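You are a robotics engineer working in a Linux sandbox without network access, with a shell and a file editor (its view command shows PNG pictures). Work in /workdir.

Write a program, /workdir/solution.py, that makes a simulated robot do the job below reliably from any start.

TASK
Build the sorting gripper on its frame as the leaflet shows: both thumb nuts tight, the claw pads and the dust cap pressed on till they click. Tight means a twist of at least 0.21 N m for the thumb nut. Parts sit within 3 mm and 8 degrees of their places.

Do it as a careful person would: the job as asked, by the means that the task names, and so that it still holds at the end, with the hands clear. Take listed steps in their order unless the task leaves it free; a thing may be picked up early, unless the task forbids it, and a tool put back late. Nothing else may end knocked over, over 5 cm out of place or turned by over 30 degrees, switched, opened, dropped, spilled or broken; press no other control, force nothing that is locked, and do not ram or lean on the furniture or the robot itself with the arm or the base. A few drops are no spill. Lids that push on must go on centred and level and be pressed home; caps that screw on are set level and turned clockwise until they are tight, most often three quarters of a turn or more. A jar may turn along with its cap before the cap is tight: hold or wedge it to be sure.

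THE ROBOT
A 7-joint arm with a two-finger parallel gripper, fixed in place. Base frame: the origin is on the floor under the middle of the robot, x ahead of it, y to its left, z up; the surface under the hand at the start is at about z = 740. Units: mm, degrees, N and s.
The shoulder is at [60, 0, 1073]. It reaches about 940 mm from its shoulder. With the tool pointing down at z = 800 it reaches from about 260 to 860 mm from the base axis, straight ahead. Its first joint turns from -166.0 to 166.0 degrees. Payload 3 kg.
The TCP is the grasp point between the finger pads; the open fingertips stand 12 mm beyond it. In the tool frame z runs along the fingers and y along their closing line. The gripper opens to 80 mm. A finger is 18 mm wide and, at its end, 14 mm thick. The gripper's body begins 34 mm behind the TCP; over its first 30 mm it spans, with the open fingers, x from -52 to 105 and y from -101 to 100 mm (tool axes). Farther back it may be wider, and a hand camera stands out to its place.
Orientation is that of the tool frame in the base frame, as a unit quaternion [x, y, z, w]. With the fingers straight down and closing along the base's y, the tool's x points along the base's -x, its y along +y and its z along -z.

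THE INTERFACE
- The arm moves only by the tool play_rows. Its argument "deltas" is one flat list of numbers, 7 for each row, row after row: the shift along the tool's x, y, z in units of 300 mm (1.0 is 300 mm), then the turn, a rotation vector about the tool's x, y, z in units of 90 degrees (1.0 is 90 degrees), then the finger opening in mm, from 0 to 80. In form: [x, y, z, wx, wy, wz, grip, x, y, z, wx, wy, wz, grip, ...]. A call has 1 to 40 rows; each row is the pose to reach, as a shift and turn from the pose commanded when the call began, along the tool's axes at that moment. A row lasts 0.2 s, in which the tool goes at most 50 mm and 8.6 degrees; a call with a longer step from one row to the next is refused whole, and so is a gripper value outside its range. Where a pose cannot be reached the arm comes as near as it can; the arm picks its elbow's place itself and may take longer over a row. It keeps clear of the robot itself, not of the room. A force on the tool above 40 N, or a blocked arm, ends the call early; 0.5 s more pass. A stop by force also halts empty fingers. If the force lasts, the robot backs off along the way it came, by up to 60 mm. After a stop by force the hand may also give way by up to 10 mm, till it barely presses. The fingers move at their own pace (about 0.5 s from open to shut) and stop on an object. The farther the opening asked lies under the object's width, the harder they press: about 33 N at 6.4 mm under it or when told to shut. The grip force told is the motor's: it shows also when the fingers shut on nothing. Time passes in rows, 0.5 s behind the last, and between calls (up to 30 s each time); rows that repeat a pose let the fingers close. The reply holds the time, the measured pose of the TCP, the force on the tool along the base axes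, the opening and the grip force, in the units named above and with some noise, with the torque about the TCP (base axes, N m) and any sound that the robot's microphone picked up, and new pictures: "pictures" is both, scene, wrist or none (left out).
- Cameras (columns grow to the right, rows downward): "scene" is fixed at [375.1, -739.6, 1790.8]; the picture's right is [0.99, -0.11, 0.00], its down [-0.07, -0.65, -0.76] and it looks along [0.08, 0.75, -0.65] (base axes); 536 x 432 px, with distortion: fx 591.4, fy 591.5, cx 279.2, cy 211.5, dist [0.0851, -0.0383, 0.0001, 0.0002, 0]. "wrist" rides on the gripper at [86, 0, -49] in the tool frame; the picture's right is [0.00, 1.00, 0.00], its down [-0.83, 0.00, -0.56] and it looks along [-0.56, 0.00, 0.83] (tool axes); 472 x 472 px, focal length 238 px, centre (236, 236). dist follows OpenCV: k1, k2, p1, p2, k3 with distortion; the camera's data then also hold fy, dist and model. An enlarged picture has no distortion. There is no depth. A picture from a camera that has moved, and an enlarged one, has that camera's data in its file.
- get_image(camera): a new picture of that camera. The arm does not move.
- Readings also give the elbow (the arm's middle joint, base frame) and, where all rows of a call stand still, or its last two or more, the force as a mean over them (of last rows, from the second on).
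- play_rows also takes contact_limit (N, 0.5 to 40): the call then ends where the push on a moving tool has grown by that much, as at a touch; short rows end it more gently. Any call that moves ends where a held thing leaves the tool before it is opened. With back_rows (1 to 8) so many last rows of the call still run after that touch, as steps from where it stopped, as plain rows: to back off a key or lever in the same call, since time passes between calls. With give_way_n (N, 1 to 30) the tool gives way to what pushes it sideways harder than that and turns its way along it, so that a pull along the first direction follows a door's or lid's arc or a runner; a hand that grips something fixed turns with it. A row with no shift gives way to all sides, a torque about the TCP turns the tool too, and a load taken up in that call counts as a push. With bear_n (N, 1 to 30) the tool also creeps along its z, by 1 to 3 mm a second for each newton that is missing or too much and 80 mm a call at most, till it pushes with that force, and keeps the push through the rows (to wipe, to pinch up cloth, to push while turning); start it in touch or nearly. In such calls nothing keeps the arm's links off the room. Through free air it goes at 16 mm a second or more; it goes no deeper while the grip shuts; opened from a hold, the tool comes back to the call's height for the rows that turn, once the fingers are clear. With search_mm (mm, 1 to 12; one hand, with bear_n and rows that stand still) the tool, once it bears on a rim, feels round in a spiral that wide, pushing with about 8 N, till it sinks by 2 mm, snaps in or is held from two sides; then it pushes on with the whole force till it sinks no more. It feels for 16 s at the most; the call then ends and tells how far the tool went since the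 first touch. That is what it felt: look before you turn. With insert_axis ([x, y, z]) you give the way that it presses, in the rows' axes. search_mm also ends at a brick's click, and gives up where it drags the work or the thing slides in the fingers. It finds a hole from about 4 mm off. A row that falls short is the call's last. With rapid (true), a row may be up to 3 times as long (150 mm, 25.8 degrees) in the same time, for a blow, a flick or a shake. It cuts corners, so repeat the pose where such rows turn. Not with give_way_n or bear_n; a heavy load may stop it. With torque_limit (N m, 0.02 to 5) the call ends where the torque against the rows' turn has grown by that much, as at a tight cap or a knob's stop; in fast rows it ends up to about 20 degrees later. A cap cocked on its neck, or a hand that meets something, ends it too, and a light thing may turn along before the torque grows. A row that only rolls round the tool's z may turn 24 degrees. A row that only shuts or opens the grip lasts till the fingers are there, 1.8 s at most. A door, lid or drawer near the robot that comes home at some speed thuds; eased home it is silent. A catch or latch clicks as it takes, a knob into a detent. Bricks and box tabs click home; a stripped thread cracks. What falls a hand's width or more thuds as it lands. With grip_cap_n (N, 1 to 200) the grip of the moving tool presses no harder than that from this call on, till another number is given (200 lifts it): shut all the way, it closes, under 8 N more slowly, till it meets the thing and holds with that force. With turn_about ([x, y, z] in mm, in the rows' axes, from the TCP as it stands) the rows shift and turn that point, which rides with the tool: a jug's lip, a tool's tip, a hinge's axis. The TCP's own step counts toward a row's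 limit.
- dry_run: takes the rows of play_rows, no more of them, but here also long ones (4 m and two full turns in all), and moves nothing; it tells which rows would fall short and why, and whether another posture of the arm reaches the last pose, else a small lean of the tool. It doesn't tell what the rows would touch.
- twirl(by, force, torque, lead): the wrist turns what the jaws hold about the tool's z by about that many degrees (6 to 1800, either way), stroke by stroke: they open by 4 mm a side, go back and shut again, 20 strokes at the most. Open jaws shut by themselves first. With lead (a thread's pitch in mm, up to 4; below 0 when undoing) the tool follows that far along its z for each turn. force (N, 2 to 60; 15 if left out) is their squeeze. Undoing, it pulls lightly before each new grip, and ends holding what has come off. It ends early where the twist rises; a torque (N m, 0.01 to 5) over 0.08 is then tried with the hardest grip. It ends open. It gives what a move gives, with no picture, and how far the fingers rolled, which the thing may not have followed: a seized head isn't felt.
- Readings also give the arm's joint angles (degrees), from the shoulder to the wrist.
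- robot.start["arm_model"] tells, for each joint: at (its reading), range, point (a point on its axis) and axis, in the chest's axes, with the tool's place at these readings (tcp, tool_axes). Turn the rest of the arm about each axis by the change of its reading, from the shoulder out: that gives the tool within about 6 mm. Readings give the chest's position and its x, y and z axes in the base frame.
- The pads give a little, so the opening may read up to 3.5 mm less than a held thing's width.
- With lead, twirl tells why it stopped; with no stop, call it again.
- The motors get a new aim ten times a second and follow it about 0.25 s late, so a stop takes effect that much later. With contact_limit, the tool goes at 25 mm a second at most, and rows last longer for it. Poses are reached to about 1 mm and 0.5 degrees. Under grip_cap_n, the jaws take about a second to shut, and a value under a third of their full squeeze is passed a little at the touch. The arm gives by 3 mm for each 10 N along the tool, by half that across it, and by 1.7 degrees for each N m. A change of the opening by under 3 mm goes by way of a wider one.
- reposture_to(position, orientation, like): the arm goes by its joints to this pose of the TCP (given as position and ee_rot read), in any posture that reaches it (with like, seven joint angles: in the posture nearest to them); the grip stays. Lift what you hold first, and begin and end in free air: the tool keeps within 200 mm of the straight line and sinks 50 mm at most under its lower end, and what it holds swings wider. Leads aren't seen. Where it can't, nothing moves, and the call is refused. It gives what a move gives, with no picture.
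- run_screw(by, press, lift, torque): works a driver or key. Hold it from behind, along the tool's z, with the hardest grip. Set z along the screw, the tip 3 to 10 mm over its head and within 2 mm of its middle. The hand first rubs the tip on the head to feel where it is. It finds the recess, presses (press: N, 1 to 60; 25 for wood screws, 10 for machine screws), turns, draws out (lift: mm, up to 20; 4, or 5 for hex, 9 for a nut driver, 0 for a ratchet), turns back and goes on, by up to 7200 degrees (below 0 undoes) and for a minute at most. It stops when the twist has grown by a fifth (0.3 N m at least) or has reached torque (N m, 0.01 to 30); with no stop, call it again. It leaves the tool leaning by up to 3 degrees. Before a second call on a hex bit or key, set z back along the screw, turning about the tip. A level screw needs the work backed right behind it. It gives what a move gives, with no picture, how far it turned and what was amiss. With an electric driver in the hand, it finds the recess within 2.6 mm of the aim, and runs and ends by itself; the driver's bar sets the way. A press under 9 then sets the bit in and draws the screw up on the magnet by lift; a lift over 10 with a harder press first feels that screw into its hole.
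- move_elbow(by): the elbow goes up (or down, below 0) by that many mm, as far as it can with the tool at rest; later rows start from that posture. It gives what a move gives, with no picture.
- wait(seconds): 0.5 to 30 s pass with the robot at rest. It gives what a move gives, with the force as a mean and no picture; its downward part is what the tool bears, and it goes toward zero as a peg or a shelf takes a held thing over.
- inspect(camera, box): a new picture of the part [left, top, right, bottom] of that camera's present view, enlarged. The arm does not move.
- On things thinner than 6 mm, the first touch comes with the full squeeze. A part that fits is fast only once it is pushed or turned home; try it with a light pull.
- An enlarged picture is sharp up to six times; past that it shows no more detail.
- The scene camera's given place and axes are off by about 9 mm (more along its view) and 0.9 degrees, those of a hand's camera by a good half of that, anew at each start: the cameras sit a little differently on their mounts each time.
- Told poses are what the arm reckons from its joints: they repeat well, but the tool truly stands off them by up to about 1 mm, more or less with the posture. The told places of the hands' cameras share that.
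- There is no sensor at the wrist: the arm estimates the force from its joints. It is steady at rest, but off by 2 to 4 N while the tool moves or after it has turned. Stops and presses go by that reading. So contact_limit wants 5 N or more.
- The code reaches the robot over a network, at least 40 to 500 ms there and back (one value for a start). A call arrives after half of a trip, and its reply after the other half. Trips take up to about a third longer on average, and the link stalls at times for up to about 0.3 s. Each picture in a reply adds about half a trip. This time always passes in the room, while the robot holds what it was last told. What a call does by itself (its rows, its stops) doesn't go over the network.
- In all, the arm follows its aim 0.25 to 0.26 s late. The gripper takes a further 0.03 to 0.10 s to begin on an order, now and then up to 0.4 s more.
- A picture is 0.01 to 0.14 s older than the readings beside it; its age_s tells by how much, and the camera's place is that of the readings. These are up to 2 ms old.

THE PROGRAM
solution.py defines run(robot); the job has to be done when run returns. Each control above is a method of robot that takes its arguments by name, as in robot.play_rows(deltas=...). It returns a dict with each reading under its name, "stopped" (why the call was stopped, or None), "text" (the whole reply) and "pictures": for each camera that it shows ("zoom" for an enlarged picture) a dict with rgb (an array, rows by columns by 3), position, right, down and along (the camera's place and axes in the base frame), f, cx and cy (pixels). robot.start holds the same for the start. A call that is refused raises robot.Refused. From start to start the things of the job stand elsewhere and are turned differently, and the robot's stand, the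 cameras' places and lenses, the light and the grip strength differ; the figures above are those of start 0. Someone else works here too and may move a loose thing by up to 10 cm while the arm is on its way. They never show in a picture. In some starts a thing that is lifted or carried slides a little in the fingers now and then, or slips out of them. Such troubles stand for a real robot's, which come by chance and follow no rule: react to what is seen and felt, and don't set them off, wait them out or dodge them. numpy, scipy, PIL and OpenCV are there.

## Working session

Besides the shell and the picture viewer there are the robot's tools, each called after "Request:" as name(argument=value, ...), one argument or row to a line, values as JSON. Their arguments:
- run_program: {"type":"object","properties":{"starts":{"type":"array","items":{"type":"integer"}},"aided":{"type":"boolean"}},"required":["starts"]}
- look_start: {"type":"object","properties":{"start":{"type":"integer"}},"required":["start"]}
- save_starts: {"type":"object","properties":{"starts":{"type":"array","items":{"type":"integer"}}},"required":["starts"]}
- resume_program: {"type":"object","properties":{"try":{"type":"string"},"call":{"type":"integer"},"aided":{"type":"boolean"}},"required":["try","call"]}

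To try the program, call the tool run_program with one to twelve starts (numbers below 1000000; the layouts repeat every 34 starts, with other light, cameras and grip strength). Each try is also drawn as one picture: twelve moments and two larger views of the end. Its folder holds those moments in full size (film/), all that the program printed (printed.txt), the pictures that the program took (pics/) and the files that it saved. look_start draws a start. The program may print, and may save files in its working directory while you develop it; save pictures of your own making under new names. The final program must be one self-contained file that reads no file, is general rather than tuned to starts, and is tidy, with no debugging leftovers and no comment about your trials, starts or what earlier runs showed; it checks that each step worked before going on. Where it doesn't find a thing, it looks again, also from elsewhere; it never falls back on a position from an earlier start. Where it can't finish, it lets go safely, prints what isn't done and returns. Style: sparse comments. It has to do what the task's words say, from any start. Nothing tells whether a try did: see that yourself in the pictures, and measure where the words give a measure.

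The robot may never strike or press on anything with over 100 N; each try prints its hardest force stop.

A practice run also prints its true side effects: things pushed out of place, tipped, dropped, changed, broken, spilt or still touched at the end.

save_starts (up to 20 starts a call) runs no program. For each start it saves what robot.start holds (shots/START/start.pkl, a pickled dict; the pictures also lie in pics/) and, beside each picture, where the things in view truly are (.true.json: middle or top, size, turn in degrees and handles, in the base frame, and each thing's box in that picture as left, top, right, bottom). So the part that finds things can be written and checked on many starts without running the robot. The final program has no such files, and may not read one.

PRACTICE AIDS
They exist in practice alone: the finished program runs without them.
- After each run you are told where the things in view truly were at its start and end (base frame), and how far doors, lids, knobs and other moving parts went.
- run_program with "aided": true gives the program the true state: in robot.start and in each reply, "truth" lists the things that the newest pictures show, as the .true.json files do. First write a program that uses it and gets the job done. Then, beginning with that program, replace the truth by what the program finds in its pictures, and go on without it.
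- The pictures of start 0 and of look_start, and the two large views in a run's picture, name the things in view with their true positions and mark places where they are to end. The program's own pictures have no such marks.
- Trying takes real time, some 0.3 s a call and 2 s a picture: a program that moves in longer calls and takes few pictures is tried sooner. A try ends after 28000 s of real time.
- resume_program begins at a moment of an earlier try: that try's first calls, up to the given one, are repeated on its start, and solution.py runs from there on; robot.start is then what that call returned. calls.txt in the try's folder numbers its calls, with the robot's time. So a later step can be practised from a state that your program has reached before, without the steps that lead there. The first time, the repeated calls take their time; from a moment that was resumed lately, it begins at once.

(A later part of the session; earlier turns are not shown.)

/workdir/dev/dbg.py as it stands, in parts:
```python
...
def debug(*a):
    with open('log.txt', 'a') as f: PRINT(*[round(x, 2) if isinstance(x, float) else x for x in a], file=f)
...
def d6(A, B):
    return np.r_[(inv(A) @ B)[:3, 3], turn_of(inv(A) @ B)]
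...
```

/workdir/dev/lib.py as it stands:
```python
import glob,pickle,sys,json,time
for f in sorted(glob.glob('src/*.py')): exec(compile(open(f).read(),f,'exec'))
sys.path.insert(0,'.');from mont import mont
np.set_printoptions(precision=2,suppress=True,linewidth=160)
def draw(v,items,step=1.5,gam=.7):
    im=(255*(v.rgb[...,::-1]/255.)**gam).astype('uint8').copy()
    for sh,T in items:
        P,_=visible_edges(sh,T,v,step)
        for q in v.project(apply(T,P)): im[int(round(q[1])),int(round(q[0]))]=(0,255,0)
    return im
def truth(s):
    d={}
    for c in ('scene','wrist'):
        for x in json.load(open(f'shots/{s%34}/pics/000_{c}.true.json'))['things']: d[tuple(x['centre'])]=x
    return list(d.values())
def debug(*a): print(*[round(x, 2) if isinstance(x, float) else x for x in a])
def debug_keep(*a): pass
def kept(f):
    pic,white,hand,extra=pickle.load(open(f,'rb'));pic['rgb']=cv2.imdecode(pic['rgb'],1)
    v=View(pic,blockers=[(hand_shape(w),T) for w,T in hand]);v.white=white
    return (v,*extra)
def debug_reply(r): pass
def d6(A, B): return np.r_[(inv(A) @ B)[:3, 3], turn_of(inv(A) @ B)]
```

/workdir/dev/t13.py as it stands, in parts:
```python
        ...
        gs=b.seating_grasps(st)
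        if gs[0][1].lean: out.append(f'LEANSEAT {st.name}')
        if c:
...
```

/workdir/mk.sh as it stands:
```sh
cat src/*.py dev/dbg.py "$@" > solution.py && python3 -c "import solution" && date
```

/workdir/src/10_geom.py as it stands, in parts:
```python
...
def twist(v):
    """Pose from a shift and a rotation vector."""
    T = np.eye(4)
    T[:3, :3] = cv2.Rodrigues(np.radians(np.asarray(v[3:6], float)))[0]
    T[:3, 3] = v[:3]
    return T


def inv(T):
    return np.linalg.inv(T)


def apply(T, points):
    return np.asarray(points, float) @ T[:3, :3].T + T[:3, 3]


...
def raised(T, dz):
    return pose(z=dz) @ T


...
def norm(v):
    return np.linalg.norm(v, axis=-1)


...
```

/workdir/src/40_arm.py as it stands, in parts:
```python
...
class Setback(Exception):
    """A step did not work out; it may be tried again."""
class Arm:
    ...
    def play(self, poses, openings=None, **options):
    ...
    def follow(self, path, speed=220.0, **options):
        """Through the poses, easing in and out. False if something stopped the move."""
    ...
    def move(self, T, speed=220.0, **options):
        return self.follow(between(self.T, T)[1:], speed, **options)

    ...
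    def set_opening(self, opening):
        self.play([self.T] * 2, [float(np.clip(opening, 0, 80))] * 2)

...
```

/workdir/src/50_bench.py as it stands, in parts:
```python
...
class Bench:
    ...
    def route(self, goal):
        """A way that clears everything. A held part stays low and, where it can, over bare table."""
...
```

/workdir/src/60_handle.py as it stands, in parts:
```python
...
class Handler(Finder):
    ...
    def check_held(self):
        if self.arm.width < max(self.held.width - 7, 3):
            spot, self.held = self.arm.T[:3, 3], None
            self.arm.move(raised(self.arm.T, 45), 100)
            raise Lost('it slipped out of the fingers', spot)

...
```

```bash
cd /workdir && sed -i 's/if gs\[0\]\[1\].lean:/if gs[0][1].G[2,2]>-.999:/' dev/t13.py; (timeout 560 python3 dev/t13.py $(seq 0 16) > /tmp/o1 2>&1 &  timeout 560 python3 dev/t13.py $(seq 17 33) > /tmp/o2 2>&1; wait; cat /tmp/o1 /tmp/o2)
```

```text
0 15 ['right pad r761 L0 S0 w36 c8 mv22/0']
1 15 ['left link r716 L0 S0 w18 c8 mv40/0']
2 16 ['cover r883 L38 S0 w16 c8 mv127/-0', 'left pad r779 L0 S0 w36 c8 mv45/0']
3 15 []
4 15 []
5 16 ['left bush r806 L10 S0 w18 c8 mv113/0', 'cover r804 L10 S0 w54.5 c8 mv49/0', 'left nut r810 L10 S0 w31 c8 mv56/0', 'right nut r816 L10 S0 w31 c8 mv66/25']
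6 16 ['left bush r857 L38 S0 w18 c2 mv101/-0', 'yoke r711 L0 S0 w56 c5 mv9/25', 'cover r826 L17 S0 w16 c8 mv77/0']
7 19 ['right link r798 L0 S0 w18 c8 mv47/-0', 'left spacer r740 L17 S0 w23 c4 mv14/0']
8 15 []
9 17 ['left link r833 L17 S0 w18 c8 mv85/-0', 'cover r818 L17 S0 w54.5 c8 mv64/0']
10 20 ['right spacer r813 L10 S0 w23 c8 mv57/-0']
11 19 ['yoke r771 L0 S0 w8 c8 mv41/-0', 'cover r821 L17 S0 w16 c8 mv75/-0']
12 15 ['left bush r815 L10 S0 w18 c8 mv62/0', 'cover r802 L10 S0 w16 c8 mv48/0']
13 14 ['left link r599 L0 S0 w18 c8 mv18/-0']
14 14 ['right link r804 L0 S0 w18 c8 mv53/0']
15 14 ['right claw r535 L0 S0 w24 c8 mv35/25', 'cap r805 L10 S0 w19 c7 mv53/-0']
16 15 ['cover r810 L10 S0 w16 c8 mv53/0', 'right pad r799 L10 S0 w36 c8 mv44/-0']
17 16 ['cover r840 L17 S0 w16 c8 mv86/0']
18 16 ['right claw r484 L0 S0 w24 c8 mv14/25', 'yoke r789 L10 S0 w56 c8 mv89/-0']
19 15 ['cover r853 L28 S-15 w16 c8 mv92/-15']
20 17 ['right bush r805 L10 S0 w18 c8 mv50/-0', 'left pad r481 L10 S0 w36 c5 mv24/0']
21 13 []
22 13 []
23 12 ['right bush r835 L23 S0 w18 c4 mv123/-0']
24 16 ['left bush r855 L28 S0 w18 c8 mv138/0', 'right link r803 L0 S0 w18 c8 mv53/0', 'cover r880 L43 S42 w16 c8 mv152/42']
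25 15 ['right claw r437 L0 S0 w24 c8 mv84/50']
26 18 ['yoke r610 L0 S0 w24 c8 mv28/-0', 'right nut r755 L28 S0 w31 c6 mv130/0']
27 22 ['right bush r875 L38 S0 w18 c8 mv180/0']
28 17 ['cover r811 L10 S0 w16 c8 mv56/0']
29 15 ['cover r882 L38 S0 w16 c8 mv128/-0']
30 13 []
31 18 ['left bush r805 L10 S0 w18 c8 mv64/-25', 'right link r790 L0 S-42 w18 c5 mv47/-42', 'right spacer r800 L10 S0 w23 c8 mv51/0', 'cover r879 L43 S0 w54.5 c8 mv126/0']
32 16 ['left link r572 L0 S15 w18 c8 mv43/15', 'right link r186 L43 S-15 w18 c8 mv137/-15', 'cap r188 L28 S0 w19 c8 mv139/-0', 'LEANSEAT right pad']
33 16 ['left link r647 L0 S0 w18 c8 mv23/0']
```

```bash
cd /workdir && cat > dev/m8.py <<'E'
# forced drops with recovery
RNG=[None];DROPPED=set();PDROP=0.4
plain_carry=Handler.carry
def dropping_carry(self, goal):
    if RNG[0] is None: RNG[0]=np.random.default_rng(int(self.frame[0,3]*1000))
    rng=RNG[0];key=len(self.fitted)
    over=abs(apply(inv(self.frame),goal[:3,3])[0])<90
    if key in DROPPED or not over: return plain_carry(self,goal)
    DROPPED.add(key)
    if rng.random()>PDROP: return plain_carry(self,goal)
    a=self.arm;path=self.route(goal)
    run=np.cumsum(np.r_[0,norm(np.diff(np.array(path)[:,:3,3],axis=0))])
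    at=max(run[-1]-rng.uniform(0,170),10)
    n=max(int(np.searchsorted(run,at-25)),1)
    a.follow(path[:n],150)
    d=d6(a.T,path[min(n+2,len(path)-1)]);d/=max(norm(d[:3])/18,norm(d[3:])/7,1)
    w=self.held.width+5.0
    a.play([a.T@twist(d*k) for k in (1,2)],[w,w])
    debug('FORCED DROP',self.held.kind.name,apply(inv(self.frame),(a.T@self.held.T)[:3,3]))
    a.move(raised(a.T,20));a.set_opening(0)
    self.check_held()
    raise Setback('regripped')
Handler.carry=dropping_carry
E
sh mk.sh dev/m8.py
```

```text
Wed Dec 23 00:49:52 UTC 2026
```

Request:
run_program(
  starts=[11,32,24,31],
  aided=true,
)

```text
start 11: the program ran to its end; ended at 1461 s after 769 calls; force stops 0; side effects: none; picture: runs/020_start11/film.png
truly, at the start (base frame, mm): flanged bush middle [86.0, 529.0, 749.0], turned 61.0 degrees; left claw middle [211.0, 653.0, 755.0], turned 122.0 degrees; drive link middle [746.0, 361.0, 745.0], turned 151.0 degrees; post spacer middle [57.0, 697.0, 749.0], turned -142.0 degrees; flanged bush middle [426.0, 271.0, 749.0], turned 117.0 degrees; right claw middle [556.0, 458.0, 755.0], turned 135.0 degrees; drive link middle [594.0, 86.0, 745.0], turned -115.0 degrees; post spacer middle [-50.0, 683.0, 749.0], turned -39.0 degrees; drive yoke middle [553.0, 593.0, 755.0], turned 142.0 degrees; cover plate middle [-7.0, 818.0, 754.0], turned -123.0 degrees; claw pad middle [621.0, 214.0, 749.0], turned -82.0 degrees; thumb nut middle [610.0, 368.0, 748.0], turned 46.0 degrees; claw pad middle [389.0, 223.0, 749.0], turned -39.0 degrees; thumb nut middle [413.0, 343.0, 748.0], turned -10.0 degrees; dust cap middle [333.0, 361.0, 748.0], turned -72.0 degrees
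truly, at the end (base frame, mm): left claw middle [242.0, 528.0, 784.0], turned -45.0 degrees; drive link middle [335.0, 609.0, 788.0], turned 176.0 degrees; post spacer middle [293.0, 562.0, 792.0], turned 98.0 degrees; right claw middle [315.0, 454.0, 784.0], turned -45.0 degrees; drive link middle [397.0, 546.0, 788.0], turned -86.0 degrees; post spacer middle [349.0, 506.0, 792.0], turned -22.0 degrees; cover plate middle [359.0, 572.0, 815.0], turned -45.0 degrees; claw pad middle [621.0, 214.0, 749.0], turned -82.0 degrees; thumb nut middle [408.0, 448.0, 748.0], turned -54.0 degrees; claw pad middle [389.0, 223.0, 749.0], turned -39.0 degrees; thumb nut middle [293.0, 562.0, 815.0], turned 78.0 degrees; dust cap middle [333.0, 361.0, 748.0], turned -72.0 degrees
left bush: it slipped out of the fingers
left bush: the hand cannot get at it
left link: it slipped out of the fingers
left spacer: it slipped out of the fingers
right spacer: it slipped out of the fingers
right spacer: it slipped out of the fingers
cover: it slipped out of the fingers
right nut: it slipped out of the fingers
right nut: the fingers met something beside it
right nut: the hand cannot get at it
right nut: the fingers met something beside it
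right nut: the hand cannot get at it
right nut: the fingers met something beside it
right nut: the hand cannot get at it
right nut: the hand cannot get at it
Stopped: gave up on the right nut
Not done: right nut, cap, left pad, right pad

start 32: the program ran to its end; ended at 3683 s after 1737 calls; force stops 0; side effects: cover nut right is still touched; picture: runs/020_start32/film.png
truly, at the start (base frame, mm): flanged bush middle [533.0, 348.0, 749.0], turned -176.0 degrees; left claw middle [386.0, 373.0, 755.0], turned -93.0 degrees; drive link middle [231.0, -73.0, 745.0], turned -114.0 degrees; post spacer middle [236.0, 551.0, 749.0], turned -73.0 degrees; flanged bush middle [488.0, 58.0, 749.0], turned -35.0 degrees; right claw middle [423.0, -22.0, 755.0], turned -90.0 degrees; drive link middle [622.0, -105.0, 745.0], turned -27.0 degrees; post spacer middle [230.0, 604.0, 749.0], turned 146.0 degrees; drive yoke middle [311.0, -147.0, 755.0], turned 149.0 degrees; cover plate middle [576.0, 531.0, 754.0], turned 165.0 degrees; claw pad middle [538.0, -153.0, 749.0], turned 161.0 degrees; thumb nut middle [283.0, -278.0, 748.0], turned 33.0 degrees; claw pad middle [582.0, -223.0, 749.0], turned 22.0 degrees; dust cap middle [248.0, 10.0, 748.0], turned -169.0 degrees
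truly, at the end (base frame, mm): left claw middle [345.0, 252.0, 784.0], turned -90.0 degrees; right claw middle [344.0, 148.0, 784.0], turned -89.0 degrees; drive link middle [468.0, 244.0, 788.0], turned 131.0 degrees; cover plate middle [458.0, 200.0, 815.0], turned -90.0 degrees; claw pad middle [538.0, -153.0, 749.0], turned 161.0 degrees; thumb nut middle [283.0, -278.0, 748.0], turned 33.0 degrees; claw pad middle [582.0, -223.0, 749.0], turned 22.0 degrees; thumb nut middle [342.0, -222.0, 783.0], turned 147.0 degrees; dust cap middle [248.0, 10.0, 748.0], turned -169.0 degrees
left bush: it slipped out of the fingers
right bush: it slipped out of the fingers
left claw: the fingers met something beside it
left claw: it slipped out of the fingers
left link: it is not where it was
right link: the fingers met something beside it
right link: it slipped out of the fingers
right link: it slipped out of the fingers
left nut: it slipped out of the fingers
left nut: the hand cannot get at it
left nut: the hand cannot get at it
left nut: the hand cannot get at it
left nut: the hand cannot get at it
left nut: it slipped out of the fingers
left nut: no clear way for the hand
left nut: no clear way for the hand
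Stopped: gave up on the left nut
Stopped: no clear way for the hand
Not done: left nut, right nut, cap, left pad, right pad

start 24: the program ran to its end; ended at 1534 s after 617 calls; force stops 0; side effects: none; picture: runs/020_start24/film.png
truly, at the start (base frame, mm): flanged bush middle [826.0, 379.0, 749.0], turned -114.0 degrees; left claw middle [653.0, 331.0, 755.0], turned 103.0 degrees; drive link middle [803.0, -305.0, 745.0], turned 123.0 degrees; post spacer middle [533.0, 596.0, 749.0], turned 161.0 degrees; flanged bush middle [591.0, -120.0, 749.0], turned 6.0 degrees; right claw middle [587.0, -47.0, 755.0], turned -95.0 degrees; drive link middle [752.0, -85.0, 745.0], turned 91.0 degrees; post spacer middle [617.0, 427.0, 749.0], turned 103.0 degrees; drive yoke middle [611.0, -232.0, 755.0], turned -17.0 degrees; cover plate middle [764.0, 528.0, 754.0], turned -126.0 degrees; claw pad middle [531.0, -169.0, 749.0], turned -174.0 degrees; thumb nut middle [616.0, -397.0, 748.0], turned -103.0 degrees; claw pad middle [520.0, -338.0, 749.0], turned -56.0 degrees; thumb nut middle [803.0, -61.0, 748.0], turned 100.0 degrees; dust cap middle [697.0, -230.0, 748.0], turned -10.0 degrees
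truly, at the end (base frame, mm): flanged bush middle [655.0, 190.0, 775.0], turned 15.0 degrees; left claw middle [595.0, 202.0, 784.0], turned -90.0 degrees; drive link middle [803.0, -305.0, 745.0], turned 123.0 degrees; post spacer middle [533.0, 596.0, 749.0], turned 161.0 degrees; flanged bush middle [655.0, 110.0, 775.0], turned -6.0 degrees; right claw middle [594.0, 98.0, 784.0], turned -90.0 degrees; drive link middle [752.0, -85.0, 745.0], turned 91.0 degrees; post spacer middle [617.0, 427.0, 749.0], turned 103.0 degrees; drive yoke middle [770.0, -21.0, 752.0], turned 136.0 degrees; cover plate middle [764.0, 528.0, 754.0], turned -126.0 degrees; claw pad middle [531.0, -169.0, 749.0], turned -174.0 degrees; thumb nut middle [616.0, -397.0, 748.0], turned -103.0 degrees; claw pad middle [520.0, -338.0, 749.0], turned -56.0 degrees; thumb nut middle [803.0, -61.0, 748.0], turned 100.0 degrees; dust cap middle [697.0, -230.0, 748.0], turned -10.0 degrees; leaflet middle [976.0, 177.0, 873.0], turned -92.0 degrees
left bush: it slipped out of the fingers
left bush: the hand cannot get at it
left bush: the hand cannot get at it
left bush: the hand cannot get at it
left bush: the hand cannot get at it
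left bush: the hand cannot get at it
left bush: the hand cannot get at it
left claw: it slipped out of the fingers
yoke: it slipped out of the fingers
yoke: the hand cannot get at it
yoke: the hand cannot get at it
yoke: the hand cannot get at it
yoke: the hand cannot get at it
yoke: the hand cannot get at it
yoke: the hand cannot get at it
yoke: the hand cannot get at it
Stopped: gave up on the yoke
Not done: yoke, left link, right link, left spacer, right spacer, cover, left nut, right nut, cap, left pad, right pad

start 31: the program ran to its end; ended at 996 s after 480 calls; force stops 0; side effects: none; picture: runs/020_start31/film.png
truly, at the start (base frame, mm): flanged bush middle [758.0, -402.0, 749.0], turned 109.0 degrees; left claw middle [662.0, 23.0, 755.0], turned 139.0 degrees; drive link middle [464.0, -679.0, 745.0], turned 49.0 degrees; post spacer middle [789.0, -330.0, 749.0], turned 96.0 degrees; flanged bush middle [577.0, -555.0, 749.0], turned 50.0 degrees; right claw middle [425.0, -450.0, 755.0], turned -138.0 degrees; drive link middle [405.0, -527.0, 745.0], turned 139.0 degrees; post spacer middle [729.0, -207.0, 749.0], turned -151.0 degrees; drive yoke middle [204.0, -743.0, 755.0], turned 97.0 degrees; cover plate middle [924.0, -159.0, 754.0], turned 138.0 degrees; claw pad middle [275.0, -460.0, 749.0], turned 20.0 degrees; thumb nut middle [515.0, -604.0, 748.0], turned -166.0 degrees; claw pad middle [346.0, -601.0, 749.0], turned -57.0 degrees; thumb nut middle [302.0, -309.0, 748.0], turned -1.0 degrees; dust cap middle [199.0, -466.0, 748.0], turned -13.0 degrees
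truly, at the end (base frame, mm): left claw middle [527.0, -242.0, 784.0], turned -135.0 degrees; drive link middle [547.0, -397.0, 788.0], turned -176.0 degrees; post spacer middle [535.0, -364.0, 777.0], turned -115.0 degrees; flanged bush middle [506.0, -350.0, 775.0], turned 36.0 degrees; right claw middle [454.0, -316.0, 784.0], turned -135.0 degrees; drive link middle [609.0, -334.0, 788.0], turned 86.0 degrees; post spacer middle [562.0, -294.0, 792.0], turned 160.0 degrees; drive yoke middle [594.0, -382.0, 784.0], turned 44.0 degrees; cover plate middle [924.0, -159.0, 754.0], turned 138.0 degrees; claw pad middle [275.0, -460.0, 749.0], turned 20.0 degrees; thumb nut middle [515.0, -604.0, 748.0], turned -166.0 degrees; claw pad middle [346.0, -601.0, 749.0], turned -57.0 degrees; thumb nut middle [302.0, -309.0, 748.0], turned -1.0 degrees; dust cap middle [199.0, -466.0, 748.0], turned -13.0 degrees
left claw: it slipped out of the fingers
right link: it is not where it was
right spacer: it slipped out of the fingers
right spacer: the hand cannot get at it
right spacer: the hand cannot get at it
right spacer: the hand cannot get at it
right spacer: the hand cannot get at it
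right spacer: the hand cannot get at it
right spacer: the hand cannot get at it
right spacer: the hand cannot get at it
Stopped: gave up on the right spacer
Not done: right spacer, cover, left nut, right nut, cap, left pad, right pad
```

```bash
cd /workdir && F='^(FORCED|!!!|fetch|put down|examine|locate)'; sh_() { grep -E "$F" runs/$1/log.txt | sed 's/np.float64//g; s/  */ /g' | cut -c1-130; }; sh_ 020_start11; grep -E '^wring' runs/020_start11/log.txt; grep -B8 -m1 'right nut: the fingers met' runs/020_start11/log.txt | cut -c1-150; echo; sh_ 020_start24 | grep -v locate
```

```text
FORCED DROP bush [-112.03 -56.27 36.6 ]
!!! left bush: it slipped out of the fingers
locate [(np.float32(6.57), 0.81, 177)]
examine [(np.float32(5.91), 0.63, 178), (np.float32(5.98), 0.63, 178)] [-127.21 -87.9 -5.15]
!!! left bush: the hand cannot get at it
locate [(np.float32(6.53), 0.63, 2)]
examine [(np.float32(7.69), 0.78, 0), (np.float32(7.69), 0.78, 0)] [-127.05 -88.28 8.93]
fetch 0.0 [0. 0. 0.] [0. 0. 0.] 8 772.28
put down 0.0 0.0 0.0 [664.86 50.63 235.8 ]
!!! left link: it slipped out of the fingers
locate [(np.float32(7.17), 0.8, 2)]
examine [(np.float32(7.34), 0.77, 0)] [425.17 168.32 4.94]
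FORCED DROP spacer [-99.84 -5.11 51.5 ]
!!! left spacer: it slipped out of the fingers
locate [(np.float32(6.38), 0.68, 3)]
examine [(np.float32(7.5), 0.86, 0), (np.float32(7.51), 0.86, 0)] [-132.61 -7.78 8.75]
FORCED DROP spacer [-92.52 -7.44 68.1 ]
!!! right spacer: it slipped out of the fingers
locate [(np.float32(6.12), 0.7, 1)]
examine [(np.float32(7.45), 0.87, 0), (np.float32(7.44), 0.87, 0)] [-112.08 -11.9 8.65]
fetch 0.0 [-0. 10. 0.] [0. 0. 0.] 23 628.94
!!! right spacer: it slipped out of the fingers
locate [(np.float32(6.07), 0.68, 4)]
examine [(np.float32(7.44), 0.86, 0), (np.float32(7.44), 0.86, 0)] [-111.85 -12.65 8.79]
fetch 0.0 [-0. 10. 0.] [0. 0. 0.] 23 628.17
put down 0.0 0.0 10.0 [590.66 36.66 236.91]
fetch 0.0 [ 0. -17. 0.] [0. 0. 0.] 16 820.83
put down 0.0 0.0 17.0 [634.24 74.88 215.24]
FORCED DROP cover [ 6.42 -0.05 96.18]
!!! cover: it slipped out of the fingers
locate [(np.float32(7.39), 0.68, 8)]
examine [(np.float32(7.14), 0.61, 9)] [-25.65 54.32 85.31]
FORCED DROP nut [63.25 -0.95 88.2 ]
!!! right nut: it slipped out of the fingers
locate [(np.float32(5.12), 0.61, 179)]
examine [(np.float32(7.17), 0.72, 177), (np.float32(7.19), 0.72, 177)] [122.54 -0.16 8.39]
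fetch 177.39 [-0.86 0. -0. ] [0. 0. 0.] 31 567.1
!!! right nut: the fingers met something beside it
locate [(np.float32(4.76), 0.6, 178)]
examine [(np.float32(7.2), 0.72, 177), (np.float32(7.2), 0.72, 177)] [121.6 -0.2 8.09]
!!! right nut: the hand cannot get at it
locate [(np.float32(4.67), 0.6, 179)]
examine [(np.float32(7.17), 0.71, 178), (np.float32(7.18), 0.71, 178)] [121.49 -0.05 8.03]
fetch 177.81 [-0.51 0. -0. ] [0. 0. 0.] 31 567.33
!!! right nut: the fingers met something beside it
locate [(np.float32(4.86), 0.62, 179)]
examine [(np.float32(7.16), 0.71, 178), (np.float32(7.18), 0.71, 178)] [121.67 -0.4 8.1 ]
!!! right nut: the hand cannot get at it
locate [(np.float32(4.78), 0.61, 178)]
examine [(np.float32(7.15), 0.71, 178), (np.float32(7.15), 0.71, 178)] [121.54 0.3 8.14]
fetch 177.63 [-0.21 -0. -0. ] [0. 0. 0.] 31 567.67
!!! right nut: the fingers met something beside it
locate [(np.float32(4.73), 0.61, 179)]
examine [(np.float32(7.16), 0.71, 177), (np.float32(7.15), 0.71, 177)] [121.81 -0.38 7.98]
!!! right nut: the hand cannot get at it
locate [(np.float32(4.8), 0.6, 179)]
examine [(np.float32(7.14), 0.71, 177), (np.float32(7.13), 0.71, 177)] [122.02 0.43 8.1 ]
!!! right nut: the hand cannot get at it
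!!! Stopped: gave up on the right nut
!!! Not done: right nut, cap, left pad, right pad
wring [31.  31.4 31.5 31.7 31.7 31.4 31.  30.7 30.7 31.  31.4 31.5 31.7 31.5 31.4] [0.19 0.37 0.35 0.3  0.21 0.17 0.12 0.18 0.53 0.5  0.23 0.3  0.48 0.24 0.18] 0.37
FORCED DROP nut [63.25 -0.95 88.2 ]
!!! right nut: it slipped out of the fingers
===== right nut 1109.8 [39.5, 18.5, 18.8, 121.1, -9.4, 41.9, -106.0]
survey [('pad', 0.55)] 3
locate [(np.float32(5.12), 0.61, 179)]
examine [(np.float32(7.17), 0.72, 177), (np.float32(7.19), 0.72, 177)] [122.54  -0.16   8.39]
fetch 177.39 [-0.86  0.   -0.  ] [0. 0. 0.] 31 567.1
table 0.75 0.75 [-0.1  -0.11  0.18  0.11 -0.35 -0.26]
!!! right nut: the fingers met something beside it

fetch 0.0 [ 0. -28. 0.] [0. 0. 0.] 18 854.38
put down 0.0 0.0 28.0 [587.38 13.97 165.18]
FORCED DROP bush [-80.12 10.47 75.6 ]
!!! left bush: it slipped out of the fingers
examine [(np.float32(7.46), 0.8, 112), (np.float32(7.46), 0.8, 112)] [-143.65 45.39 10.91]
!!! left bush: the hand cannot get at it
examine [(np.float32(7.64), 0.84, 112), (np.float32(7.65), 0.84, 112)] [-143.69 45.3 11.11]
!!! left bush: the hand cannot get at it
examine [(np.float32(7.47), 0.8, 112), (np.float32(7.48), 0.8, 112)] [-143.81 45.34 10.85]
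!!! left bush: the hand cannot get at it
examine [(np.float32(7.59), 0.83, 112), (np.float32(7.63), 0.83, 112)] [-143.72 45.36 10.93]
!!! left bush: the hand cannot get at it
examine [(np.float32(7.62), 0.83, 111), (np.float32(7.61), 0.83, 111)] [-143.7 45.57 10.9 ]
!!! left bush: the hand cannot get at it
examine [(np.float32(7.42), 0.8, 112), (np.float32(7.43), 0.8, 112)] [-143.81 45.46 10.94]
!!! left bush: the hand cannot get at it
examine [(np.float32(7.57), 0.83, 111), (np.float32(7.55), 0.82, 112)] [-143.8 45.46 11.15]
fetch 111.5 [-9.74 0. -0. ] [0. 0. 0.] 32 704.49
put down 86.83 0.0 25.0 [637.03 18.53 245.23]
examine [(np.float32(1.92), 0.16, 95), (np.float32(7.4), 0.8, 112)] [-228.99 -101.25 11.05]
fetch 111.5 [2.11 0. 0. ] [0. 0. 0.] 32 622.22
put down 86.52 0.0 25.0 [659.44 4.02 244.49]
examine [(np.float32(2.73), 0.2, 88), (np.float32(7.57), 0.82, 111)] [-257.93 -114.33 11.18]
fetch 111.46 [ -2.59 -26.98 0. ] [0. 0. 0.] 32 630.21
put down 34.48 6.41 50.0 [668.59 38.15 204.82]
examine [(np.float32(4.26), 0.29, 40), (np.float32(8.02), 0.81, 0)] [-247.73 -109.55 8.3 ]
FORCED DROP left claw [-117.24 -6.31 79.41]
!!! left claw: it slipped out of the fingers
examine [(np.float32(8.99), 0.9, 0)] [-71.73 -35.45 22.68]
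fetch 0.18 [ 0.18 10.01 -0. ] [0. 0. 0.] 24 601.76
put down 0.0 0.0 10.0 [536.32 92.75 220.29]
FORCED DROP yoke [55.67 74.24 53.6 ]
!!! yoke: it slipped out of the fingers
examine [(np.float32(7.31), 0.71, 90), (np.float32(7.31), 0.71, 90)] [171.18 114.86 11.6 ]
!!! yoke: the hand cannot get at it
examine [(np.float32(7.45), 0.74, 90), (np.float32(7.45), 0.74, 90)] [171.21 114.93 11.62]
!!! yoke: the hand cannot get at it
examine [(np.float32(7.41), 0.73, 90), (np.float32(7.41), 0.73, 90)] [171.21 114.93 11.38]
!!! yoke: the hand cannot get at it
examine [(np.float32(7.02), 0.67, 90), (np.float32(7.02), 0.67, 90)] [171.21 115.06 11.41]
!!! yoke: the hand cannot get at it
examine [(np.float32(7.27), 0.71, 90), (np.float32(7.28), 0.71, 90)] [171.29 114.89 11.4 ]
!!! yoke: the hand cannot get at it
examine [(np.float32(7.43), 0.74, 90), (np.float32(7.43), 0.74, 90)] [171.11 115.01 11.42]
!!! yoke: the hand cannot get at it
examine [(np.float32(7.38), 0.73, 90), (np.float32(7.38), 0.73, 90)] [171.17 114.81 11.49]
!!! yoke: the hand cannot get at it
!!! Stopped: gave up on the yoke
!!! Not done: yoke, left link, right link, left spacer, right spacer, cover, left nut, right nut, cap, left pad, right pad
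```

```bash
cd /workdir && cat > dev/sh.sh <<'E'
grep -E "${2:-^(FORCED|!!!|fetch|put down|examine)}" runs/$1/log.txt | sed 's/np.float[0-9]*//g; s/  */ /g' | cut -c1-130
E
sh dev/sh.sh 020_start32 | uniq | head -70; grep -B4 'fingers met' runs/020_start32/log.txt | cut -c1-150;  echo; sh dev/sh.sh 020_start31 | head -14
```

```text
FORCED DROP bush [-105.6 38.04 38.3 ]
!!! left bush: it slipped out of the fingers
examine [((7.78), 0.82, 0), ((7.77), 0.82, 0)] [-126.33 66.37 8.7 ]
FORCED DROP bush [88.54 2.05 70.3 ]
!!! right bush: it slipped out of the fingers
examine [((7.54), 0.82, 0), ((7.59), 0.82, 0)] [112.18 8.18 8.46]
!!! left claw: the fingers met something beside it
examine [((8.65), 0.84, 1)] [-173.11 -17.79 14.78]
FORCED DROP left claw [-125.28 28.65 44.25]
!!! left claw: it slipped out of the fingers
examine [((8.58), 0.82, 1)] [-172.85 -18.24 14.6 ]
fetch 0.0 [ 0. 0. -0.] [ 0. 0. 15.] 18 572.36
put down 0.0 0.0 0.0 [428.65 -2.84 222.49]
!!! left link: it is not where it was
examine [((7.81), 0.83, 1)] [278.36 180.71 4.66]
fetch 0.0 [ 0. 43. -0.] [ 0. 0. 15.] 18 186.63
!!! right link: the fingers met something beside it
examine [((7.04), 0.83, 1)] [ 273.11 -175.72 4.73]
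fetch 0.0 [-0. 43. 0.] [ 0. 0. -15.] 18 185.56
put down 0.0 0.0 43.0 [344.93 39.5 215.01]
FORCED DROP link [121.39 52.52 41.9 ]
!!! right link: it slipped out of the fingers
examine [((7.94), 0.86, 0)] [155.41 43.34 4.74]
!!! right link: it slipped out of the fingers
examine [((7.73), 0.86, 1)] [135.48 117.68 4.91]
!!! left nut: it slipped out of the fingers
examine [((6.81), 0.72, 177), ((6.82), 0.72, 177)] [278.04 -3.65 7.77]
fetch 177.33 [ 0.19 -0. -0. ] [0. 0. 0.] 31 351.15
put down 112.34 17.22 65.0 [456.07 50.93 173.48]
examine [((0.96), 0.12, 107), ((7.06), 0.71, 178)] [299.71 27.83 7.8 ]
fetch 177.97 [0.04 0. 0. ] [0. 0. 0.] 31 386.97
put down 112.97 15.68 65.0 [469.43 49.12 175.41]
examine [((0.84), 0.13, 111), ((7.07), 0.71, 179)] [322.14 22.43 7.71]
fetch 178.71 [0.07 0. 0. ] [0. 0. 0.] 31 388.29
put down 113.71 16.47 65.0 [537.96 25.94 194.94]
examine [((0.66), 0.09, 121), ((3.95), 0.33, 87)] [347.27 -1.33 3.24]
examine [((6.71), 0.68, 177), ((6.77), 0.68, 177)] [347.35 -7.84 7.61]
fetch 177.28 [-0.08 0. 0. ] [0. 0. 0.] 31 369.11
put down 112.29 16.88 65.0 [548.8 13.23 200.85]
examine [((0.89), 0.09, 105), ((4.48), 0.36, 165)] [327.76 -1.44 7.39]
examine [((5.19), 0.59, 1), ((6.74), 0.69, 177)] [327.01 -3.46 7.67]
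fetch 177.33 [ 0.16 0. -0. ] [0. 0. 0.] 31 365.52
put down 112.33 16.94 65.0 [541.51 24.75 195.65]
examine [((0.51), 0.08, 117), ((2.57), 0.2, 109)] [345.99 1.61 4.44]
examine [((6.93), 0.72, 178), ((6.95), 0.72, 178)] [348.75 -11.99 7.66]
fetch 177.87 [ 0.14 -0. -0. ] [0. 0. 0.] 31 365.9
put down 112.88 16.94 65.0 [525.8 27.57 193.91]
examine [((0.43), 0.06, 123), ((2.69), 0.22, 125)] [373.02 -18.95 3.51]
examine [((6.66), 0.71, 177), ((6.66), 0.71, 177)] [378.24 -30.15 7.59]
!!! left nut: the hand cannot get at it
examine [((6.67), 0.71, 177), ((6.69), 0.71, 177)] [378.01 -29.96 7.62]
fetch 177.02 [-0.13 -0. 0. ] [0. 0. 0.] 31 363.1
put down 112.02 17.26 65.0 [550.12 7.53 202.28]
examine [((0.55), 0.08, 121), ((4.07), 0.35, 86)] [357.22 -21.69 3.28]
examine [((6.69), 0.68, 177), ((6.7), 0.68, 177)] [356.95 -28.02 7.82]
fetch 177.4 [-0.04 0. 0. ] [0. 0. 0.] 31 354.91
put down 112.4 17.31 65.0 [522.91 28.5 193.3 ]
examine [((0.44), 0.07, 115), ((3.44), 0.29, 126)] [382.3 -20.07 4.2 ]
examine [((6.64), 0.68, 177), ((6.64), 0.68, 177)] [378.87 -29.87 7.58]
fetch 177.19 [ 0.17 -0. 0. ] [0. 0. 0.] 31 363.6
put down 112.19 16.6 65.0 [544.9 -15.07 200.23]
examine [((1.39), 0.13, 115), ((7.17), 0.72, 179)] [359.94 -16.25 7.98]
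fetch 178.54 [-0.03 0. -0. ] [0. 0. 0.] 31 366.79
put down 113.54 17.09 65.0 [484.6 41.91 182.57]
examine [((0.48), 0.05, 116), ((7.01), 0.71, 179)] [379.22 -21.64 7.75]
fetch 178.64 [ 0.04 -0. 0. ] [0. 0. 0.] 31 370.94
put down 113.64 16.68 65.0 [525.23 27.62 193.88]
examine [((0.91), 0.1, 119), ((6.85), 0.68, 179)] [371.37 -21.86 8.05]
fetch 178.58 [ 0.21 -0. -0. ] [0. 0. 0.] 31 366.99
put down 113.59 16.31 65.0 [514.73 32.01 190.84]
===== left claw 349.1 [118.7, -17.8, -103.1, 156.9, -44.1, 25.4, 55.9]
table 0.85 0.98 [-0.38  0.97  0.    0.    0.    0.09]
   ~ 355.3 ['out of reach, approached as far as the arm can: row 4 (row 4: joint 1, 7 at its end (1 is at the shoulder); short by 9.0 mm and 0.0 degre
   ~ 356.6 ['out of reach, approached as far as the arm can: row 3 (row 3: joint 1, 7 at its end (1 is at the shoulder); short by 6.0 mm and 1.0 degre
!!! left claw: the fingers met something beside it
--
table 0.85 0.4 [0.48 0.25 0.   0.   0.   0.1 ]
   ~ 799.1 ["out of reach, approached as far as the arm can: row 1 (row 1: the arm would meet the robot's body; short by 9.0 mm and 2.0 degrees)"] [0.
   ~ 800.1 ["out of reach, approached as far as the arm can: row 1 (row 1: the arm would meet the robot's body; short by 5.0 mm and 1.0 degrees)"] [-0
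   ~ 801.0 ["out of reach, approached as far as the arm can: row 1 (row 1: the arm would meet the robot's body; short by 4.0 mm and 0.0 degrees)"] [-1
!!! right link: the fingers met something beside it

fetch 0.0 [ 0. -10. -0.] [0. 0. 0.] 18 806.01
put down 0.0 0.0 10.0 [638.75 -19.08 210.71]
FORCED DROP left claw [-98.19 -16.58 80.06]
!!! left claw: it slipped out of the fingers
examine [((8.65), 0.84, 11)] [-68.61 -73.24 34.56]
fetch 0.0 [ 0. 0. -0.] [ 0. 0. -30.] 18 791.76
put down 0.0 0.0 0.0 [670.69 79.42 221.8 ]
!!! right link: it is not where it was
examine [((7.66), 0.83, 1)] [301.28 162.2 4.62]
fetch 0.0 [ -0. -10. -0.] [0. 0. 0.] 23 801.2
put down 0.0 0.0 10.0 [648.74 29.1 208.1 ]
FORCED DROP spacer [ 6.94 4.9 86.4 ]
!!! right spacer: it slipped out of the fingers
examine [((6.64), 0.83, 90), ((6.62), 0.82, 90)] [29.53 30.86 36.3 ]
```

```bash
cd /workdir && grep -B5 -m3 'slipped' runs/020_start32/log.txt >/dev/null; grep -h -B4 'slipped' runs/020_start{11,32}/log.txt | grep -v -E '^(table|examine|locate|survey|=====)' | cut -c1-140 | grep -B2 -A1 -E 'left the tool'; tail -12 runs/020_start32/log.txt | cut -c1-200; grep -h '=====' runs/020_start{32,11,24,31}/log.txt runs/015*/log.txt | sed 's/.*\[//' | awk -F, '{printf "%d ", $3}'; echo; grep -h 'out of reach' runs/020*/log.txt runs/015*/log.txt| cut -c1-200 | head; ls runs/020_start11/ | grep table | tail -4;  ls runs/020_start31/ | grep -E 'exam|hunt' | tail -7; ls runs/020_start24/ | grep -E 'exam|hunt' | tail -7
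```

```text
--
grip 17.3 27.9 [-0.25  0.53 -0.2   0.08  0.33 -0.06]
   ~ 427.1 ['stopped in row 1: the held thing left the tool'] [-0.3, 0.4, 0.3]
!!! left link: it slipped out of the fingers
--
fetch 0.0 [-0. 10.  0.] [0. 0. 0.] 23 628.94
grip 20.8 27.9 [0.64 0.6  0.3  0.09 0.48 0.41]
   ~ 727.3 ['stopped in row 1: the held thing left the tool'] [-0.1, -1.1, 1.5]
!!! right spacer: it slipped out of the fingers
--
--
grip 17.1 38.1 [ 0.23  0.33 -0.1  -0.26 -0.25  0.34]
   ~ 1011.8 ['stopped in row 1: the held thing left the tool'] [-0.6, 0.1, -0.8]
!!! right link: it slipped out of the fingers
--
grip 30.4 37.9 [-0.06 -0.23 -0.2   0.23  0.01 -0.25]
   ~ 1216.3 ['stopped in row 9: the held thing left the tool'] [-1.6, -0.1, -1.3]
!!! left nut: it slipped out of the fingers
--
   ~ 3315.4 ['hardest press of base, trunk or arm so far: 44 N'] [0.6, 0.5, -1.7]
grip 30.8 38.2 [-0.5  -0.3   0.41 -0.13 -0.01 -0.29]
   ~ 3318.5 ['hardest press of base, trunk or arm so far: 44 N', 'stopped in row 8: the held thing left the tool'] [-0.2, -0.2, -0.5]
   ~ 3320.2 ['hardest press of base, trunk or arm so far: 44 N'] [0.9, 0.8, 0.2]
   ~ 3680.3 ['hardest press of base, trunk or arm so far: 44 N'] [-0.8, -0.6, -1.0]
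grip 30.8 38.1 [-0.46 -0.03  0.28  0.12 -0.09 -0.13]
   ~ 3682.5 ['hardest press of base, trunk or arm so far: 44 N'] [-0.1, -0.3, 0.7]
put down 109.2 17.16 65.0 [278.09 -87.82 126.25]
!!! left nut: no clear way for the hand
===== left nut 3682.5 [-44.0, 11.2, 4.4, 161.0, -5.4, 9.4, -190.6]
put down 109.2 17.16 65.0 [278.09 -87.82 126.25]
!!! left nut: no clear way for the hand
!!! Stopped: gave up on the left nut
put down 109.2 17.16 65.0 [278.09 -87.82 126.25]
!!! Stopped: no clear way for the hand
!!! Not done: left nut, right nut, cap, left pad, right pad
-8 -24 -49 -59 -103 -114 -97 -98 -94 -116 -127 -115 -95 -45 -39 -61 -72 -88 -29 -54 -140 -124 -83 -119 -83 4 15 10 -7 -19 -21 -26 20 -18 -31 -31 -16 -23 -31 -28 -20 -34 4 -12 3 18 20 9 23 12 26 18 12 10 -3 -8 -12 -18 -23 -29 -30 -33 -28 -31 -22 -29 -41 -44 -45 -47 -49 -50 -26 -24 -26 -36 -28 -20 -25 -34 -14 -14 -23 -25 -39 -46 -50 -54 -57 -60 -122 -79 -31 -35 -27 -28 -39 -21 -24 -12 -12 -11 -9 -6 9 6 1 7 -23 -24 -25 -28 -25 -20 -22 -31 -13 -20 -21 -31 -3 10 16 19 20 9 -6 -14 -8 -18 -22 -23 -11 1 16 16 12 10 16 9 11 2 19 15 16 18 35 39 37 36 36 6 -2 -5 -6 3 1 -5 11 5 7 6 18 16 3 11 -20 -15 -15 -20 -12 -16 -24 5 -2 -11 -12 -7 -13 7 7 -1 0 
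   ~ 355.3 ['out of reach, approached as far as the arm can: row 4 (row 4: joint 1, 7 at its end (1 is at the shoulder); short by 9.0 mm and 0.0 degrees)'] [0.4, -1.0, 0.1]
   ~ 356.6 ['out of reach, approached as far as the arm can: row 3 (row 3: joint 1, 7 at its end (1 is at the shoulder); short by 6.0 mm and 1.0 degrees)'] [0.6, 1.5, 0.4]
   ~ 634.6 ['out of reach, approached as far as the arm can: row 2 (row 2: joint 4 at its end (1 is at the shoulder); short by 11.0 mm and 0.0 degrees)'] [-1.9, 0.0, -1.1]
   ~ 641.3 ["out of reach, approached as far as the arm can: row 4 (row 4: the arm would meet the robot's body; short by 5.0 mm and 0.0 degrees)"] [-0.9, 0.3, -2.9]
   ~ 796.5 ["out of reach, approached as far as the arm can: row 11 (row 11: the arm would meet the robot's body; short by 32.0 mm and 7.0 degrees)"] [0.6, 0.1, -0.7]
   ~ 799.1 ["out of reach, approached as far as the arm can: row 1 (row 1: the arm would meet the robot's body; short by 9.0 mm and 2.0 degrees)"] [0.5, 0.5, -0.6]
   ~ 800.1 ["out of reach, approached as far as the arm can: row 1 (row 1: the arm would meet the robot's body; short by 5.0 mm and 1.0 degrees)"] [-0.1, -0.1, -0.2]
   ~ 801.0 ["out of reach, approached as far as the arm can: row 1 (row 1: the arm would meet the robot's body; short by 4.0 mm and 0.0 degrees)"] [-1.3, -0.1, -1.6]
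   ~ 802.6 ["out of reach, approached as far as the arm can: row 1 (row 1: the arm would meet the robot's body; short by 16.0 mm and 0.0 degrees)"] [-1.3, 0.1, -1.7]
   ~ 836.5 ["out of reach, approached as far as the arm can: row 1 (row 1: the arm would meet the robot's body; short by 14.0 mm and 0.0 degrees)"] [-0.4, 0.6, -0.7]
k095_table.pkl
k103_table.pkl
k118_table.pkl
k133_table.pkl
k089_examine.pkl
k091_hunt.pkl
k092_hunt.pkl
k093_hunt.pkl
k094_examine.pkl
k095_examine.pkl
k096_examine.pkl
k130_examine.pkl
k132_hunt.pkl
k133_hunt.pkl
k134_hunt.pkl
k135_examine.pkl
k136_examine.pkl
k137_examine.pkl
```

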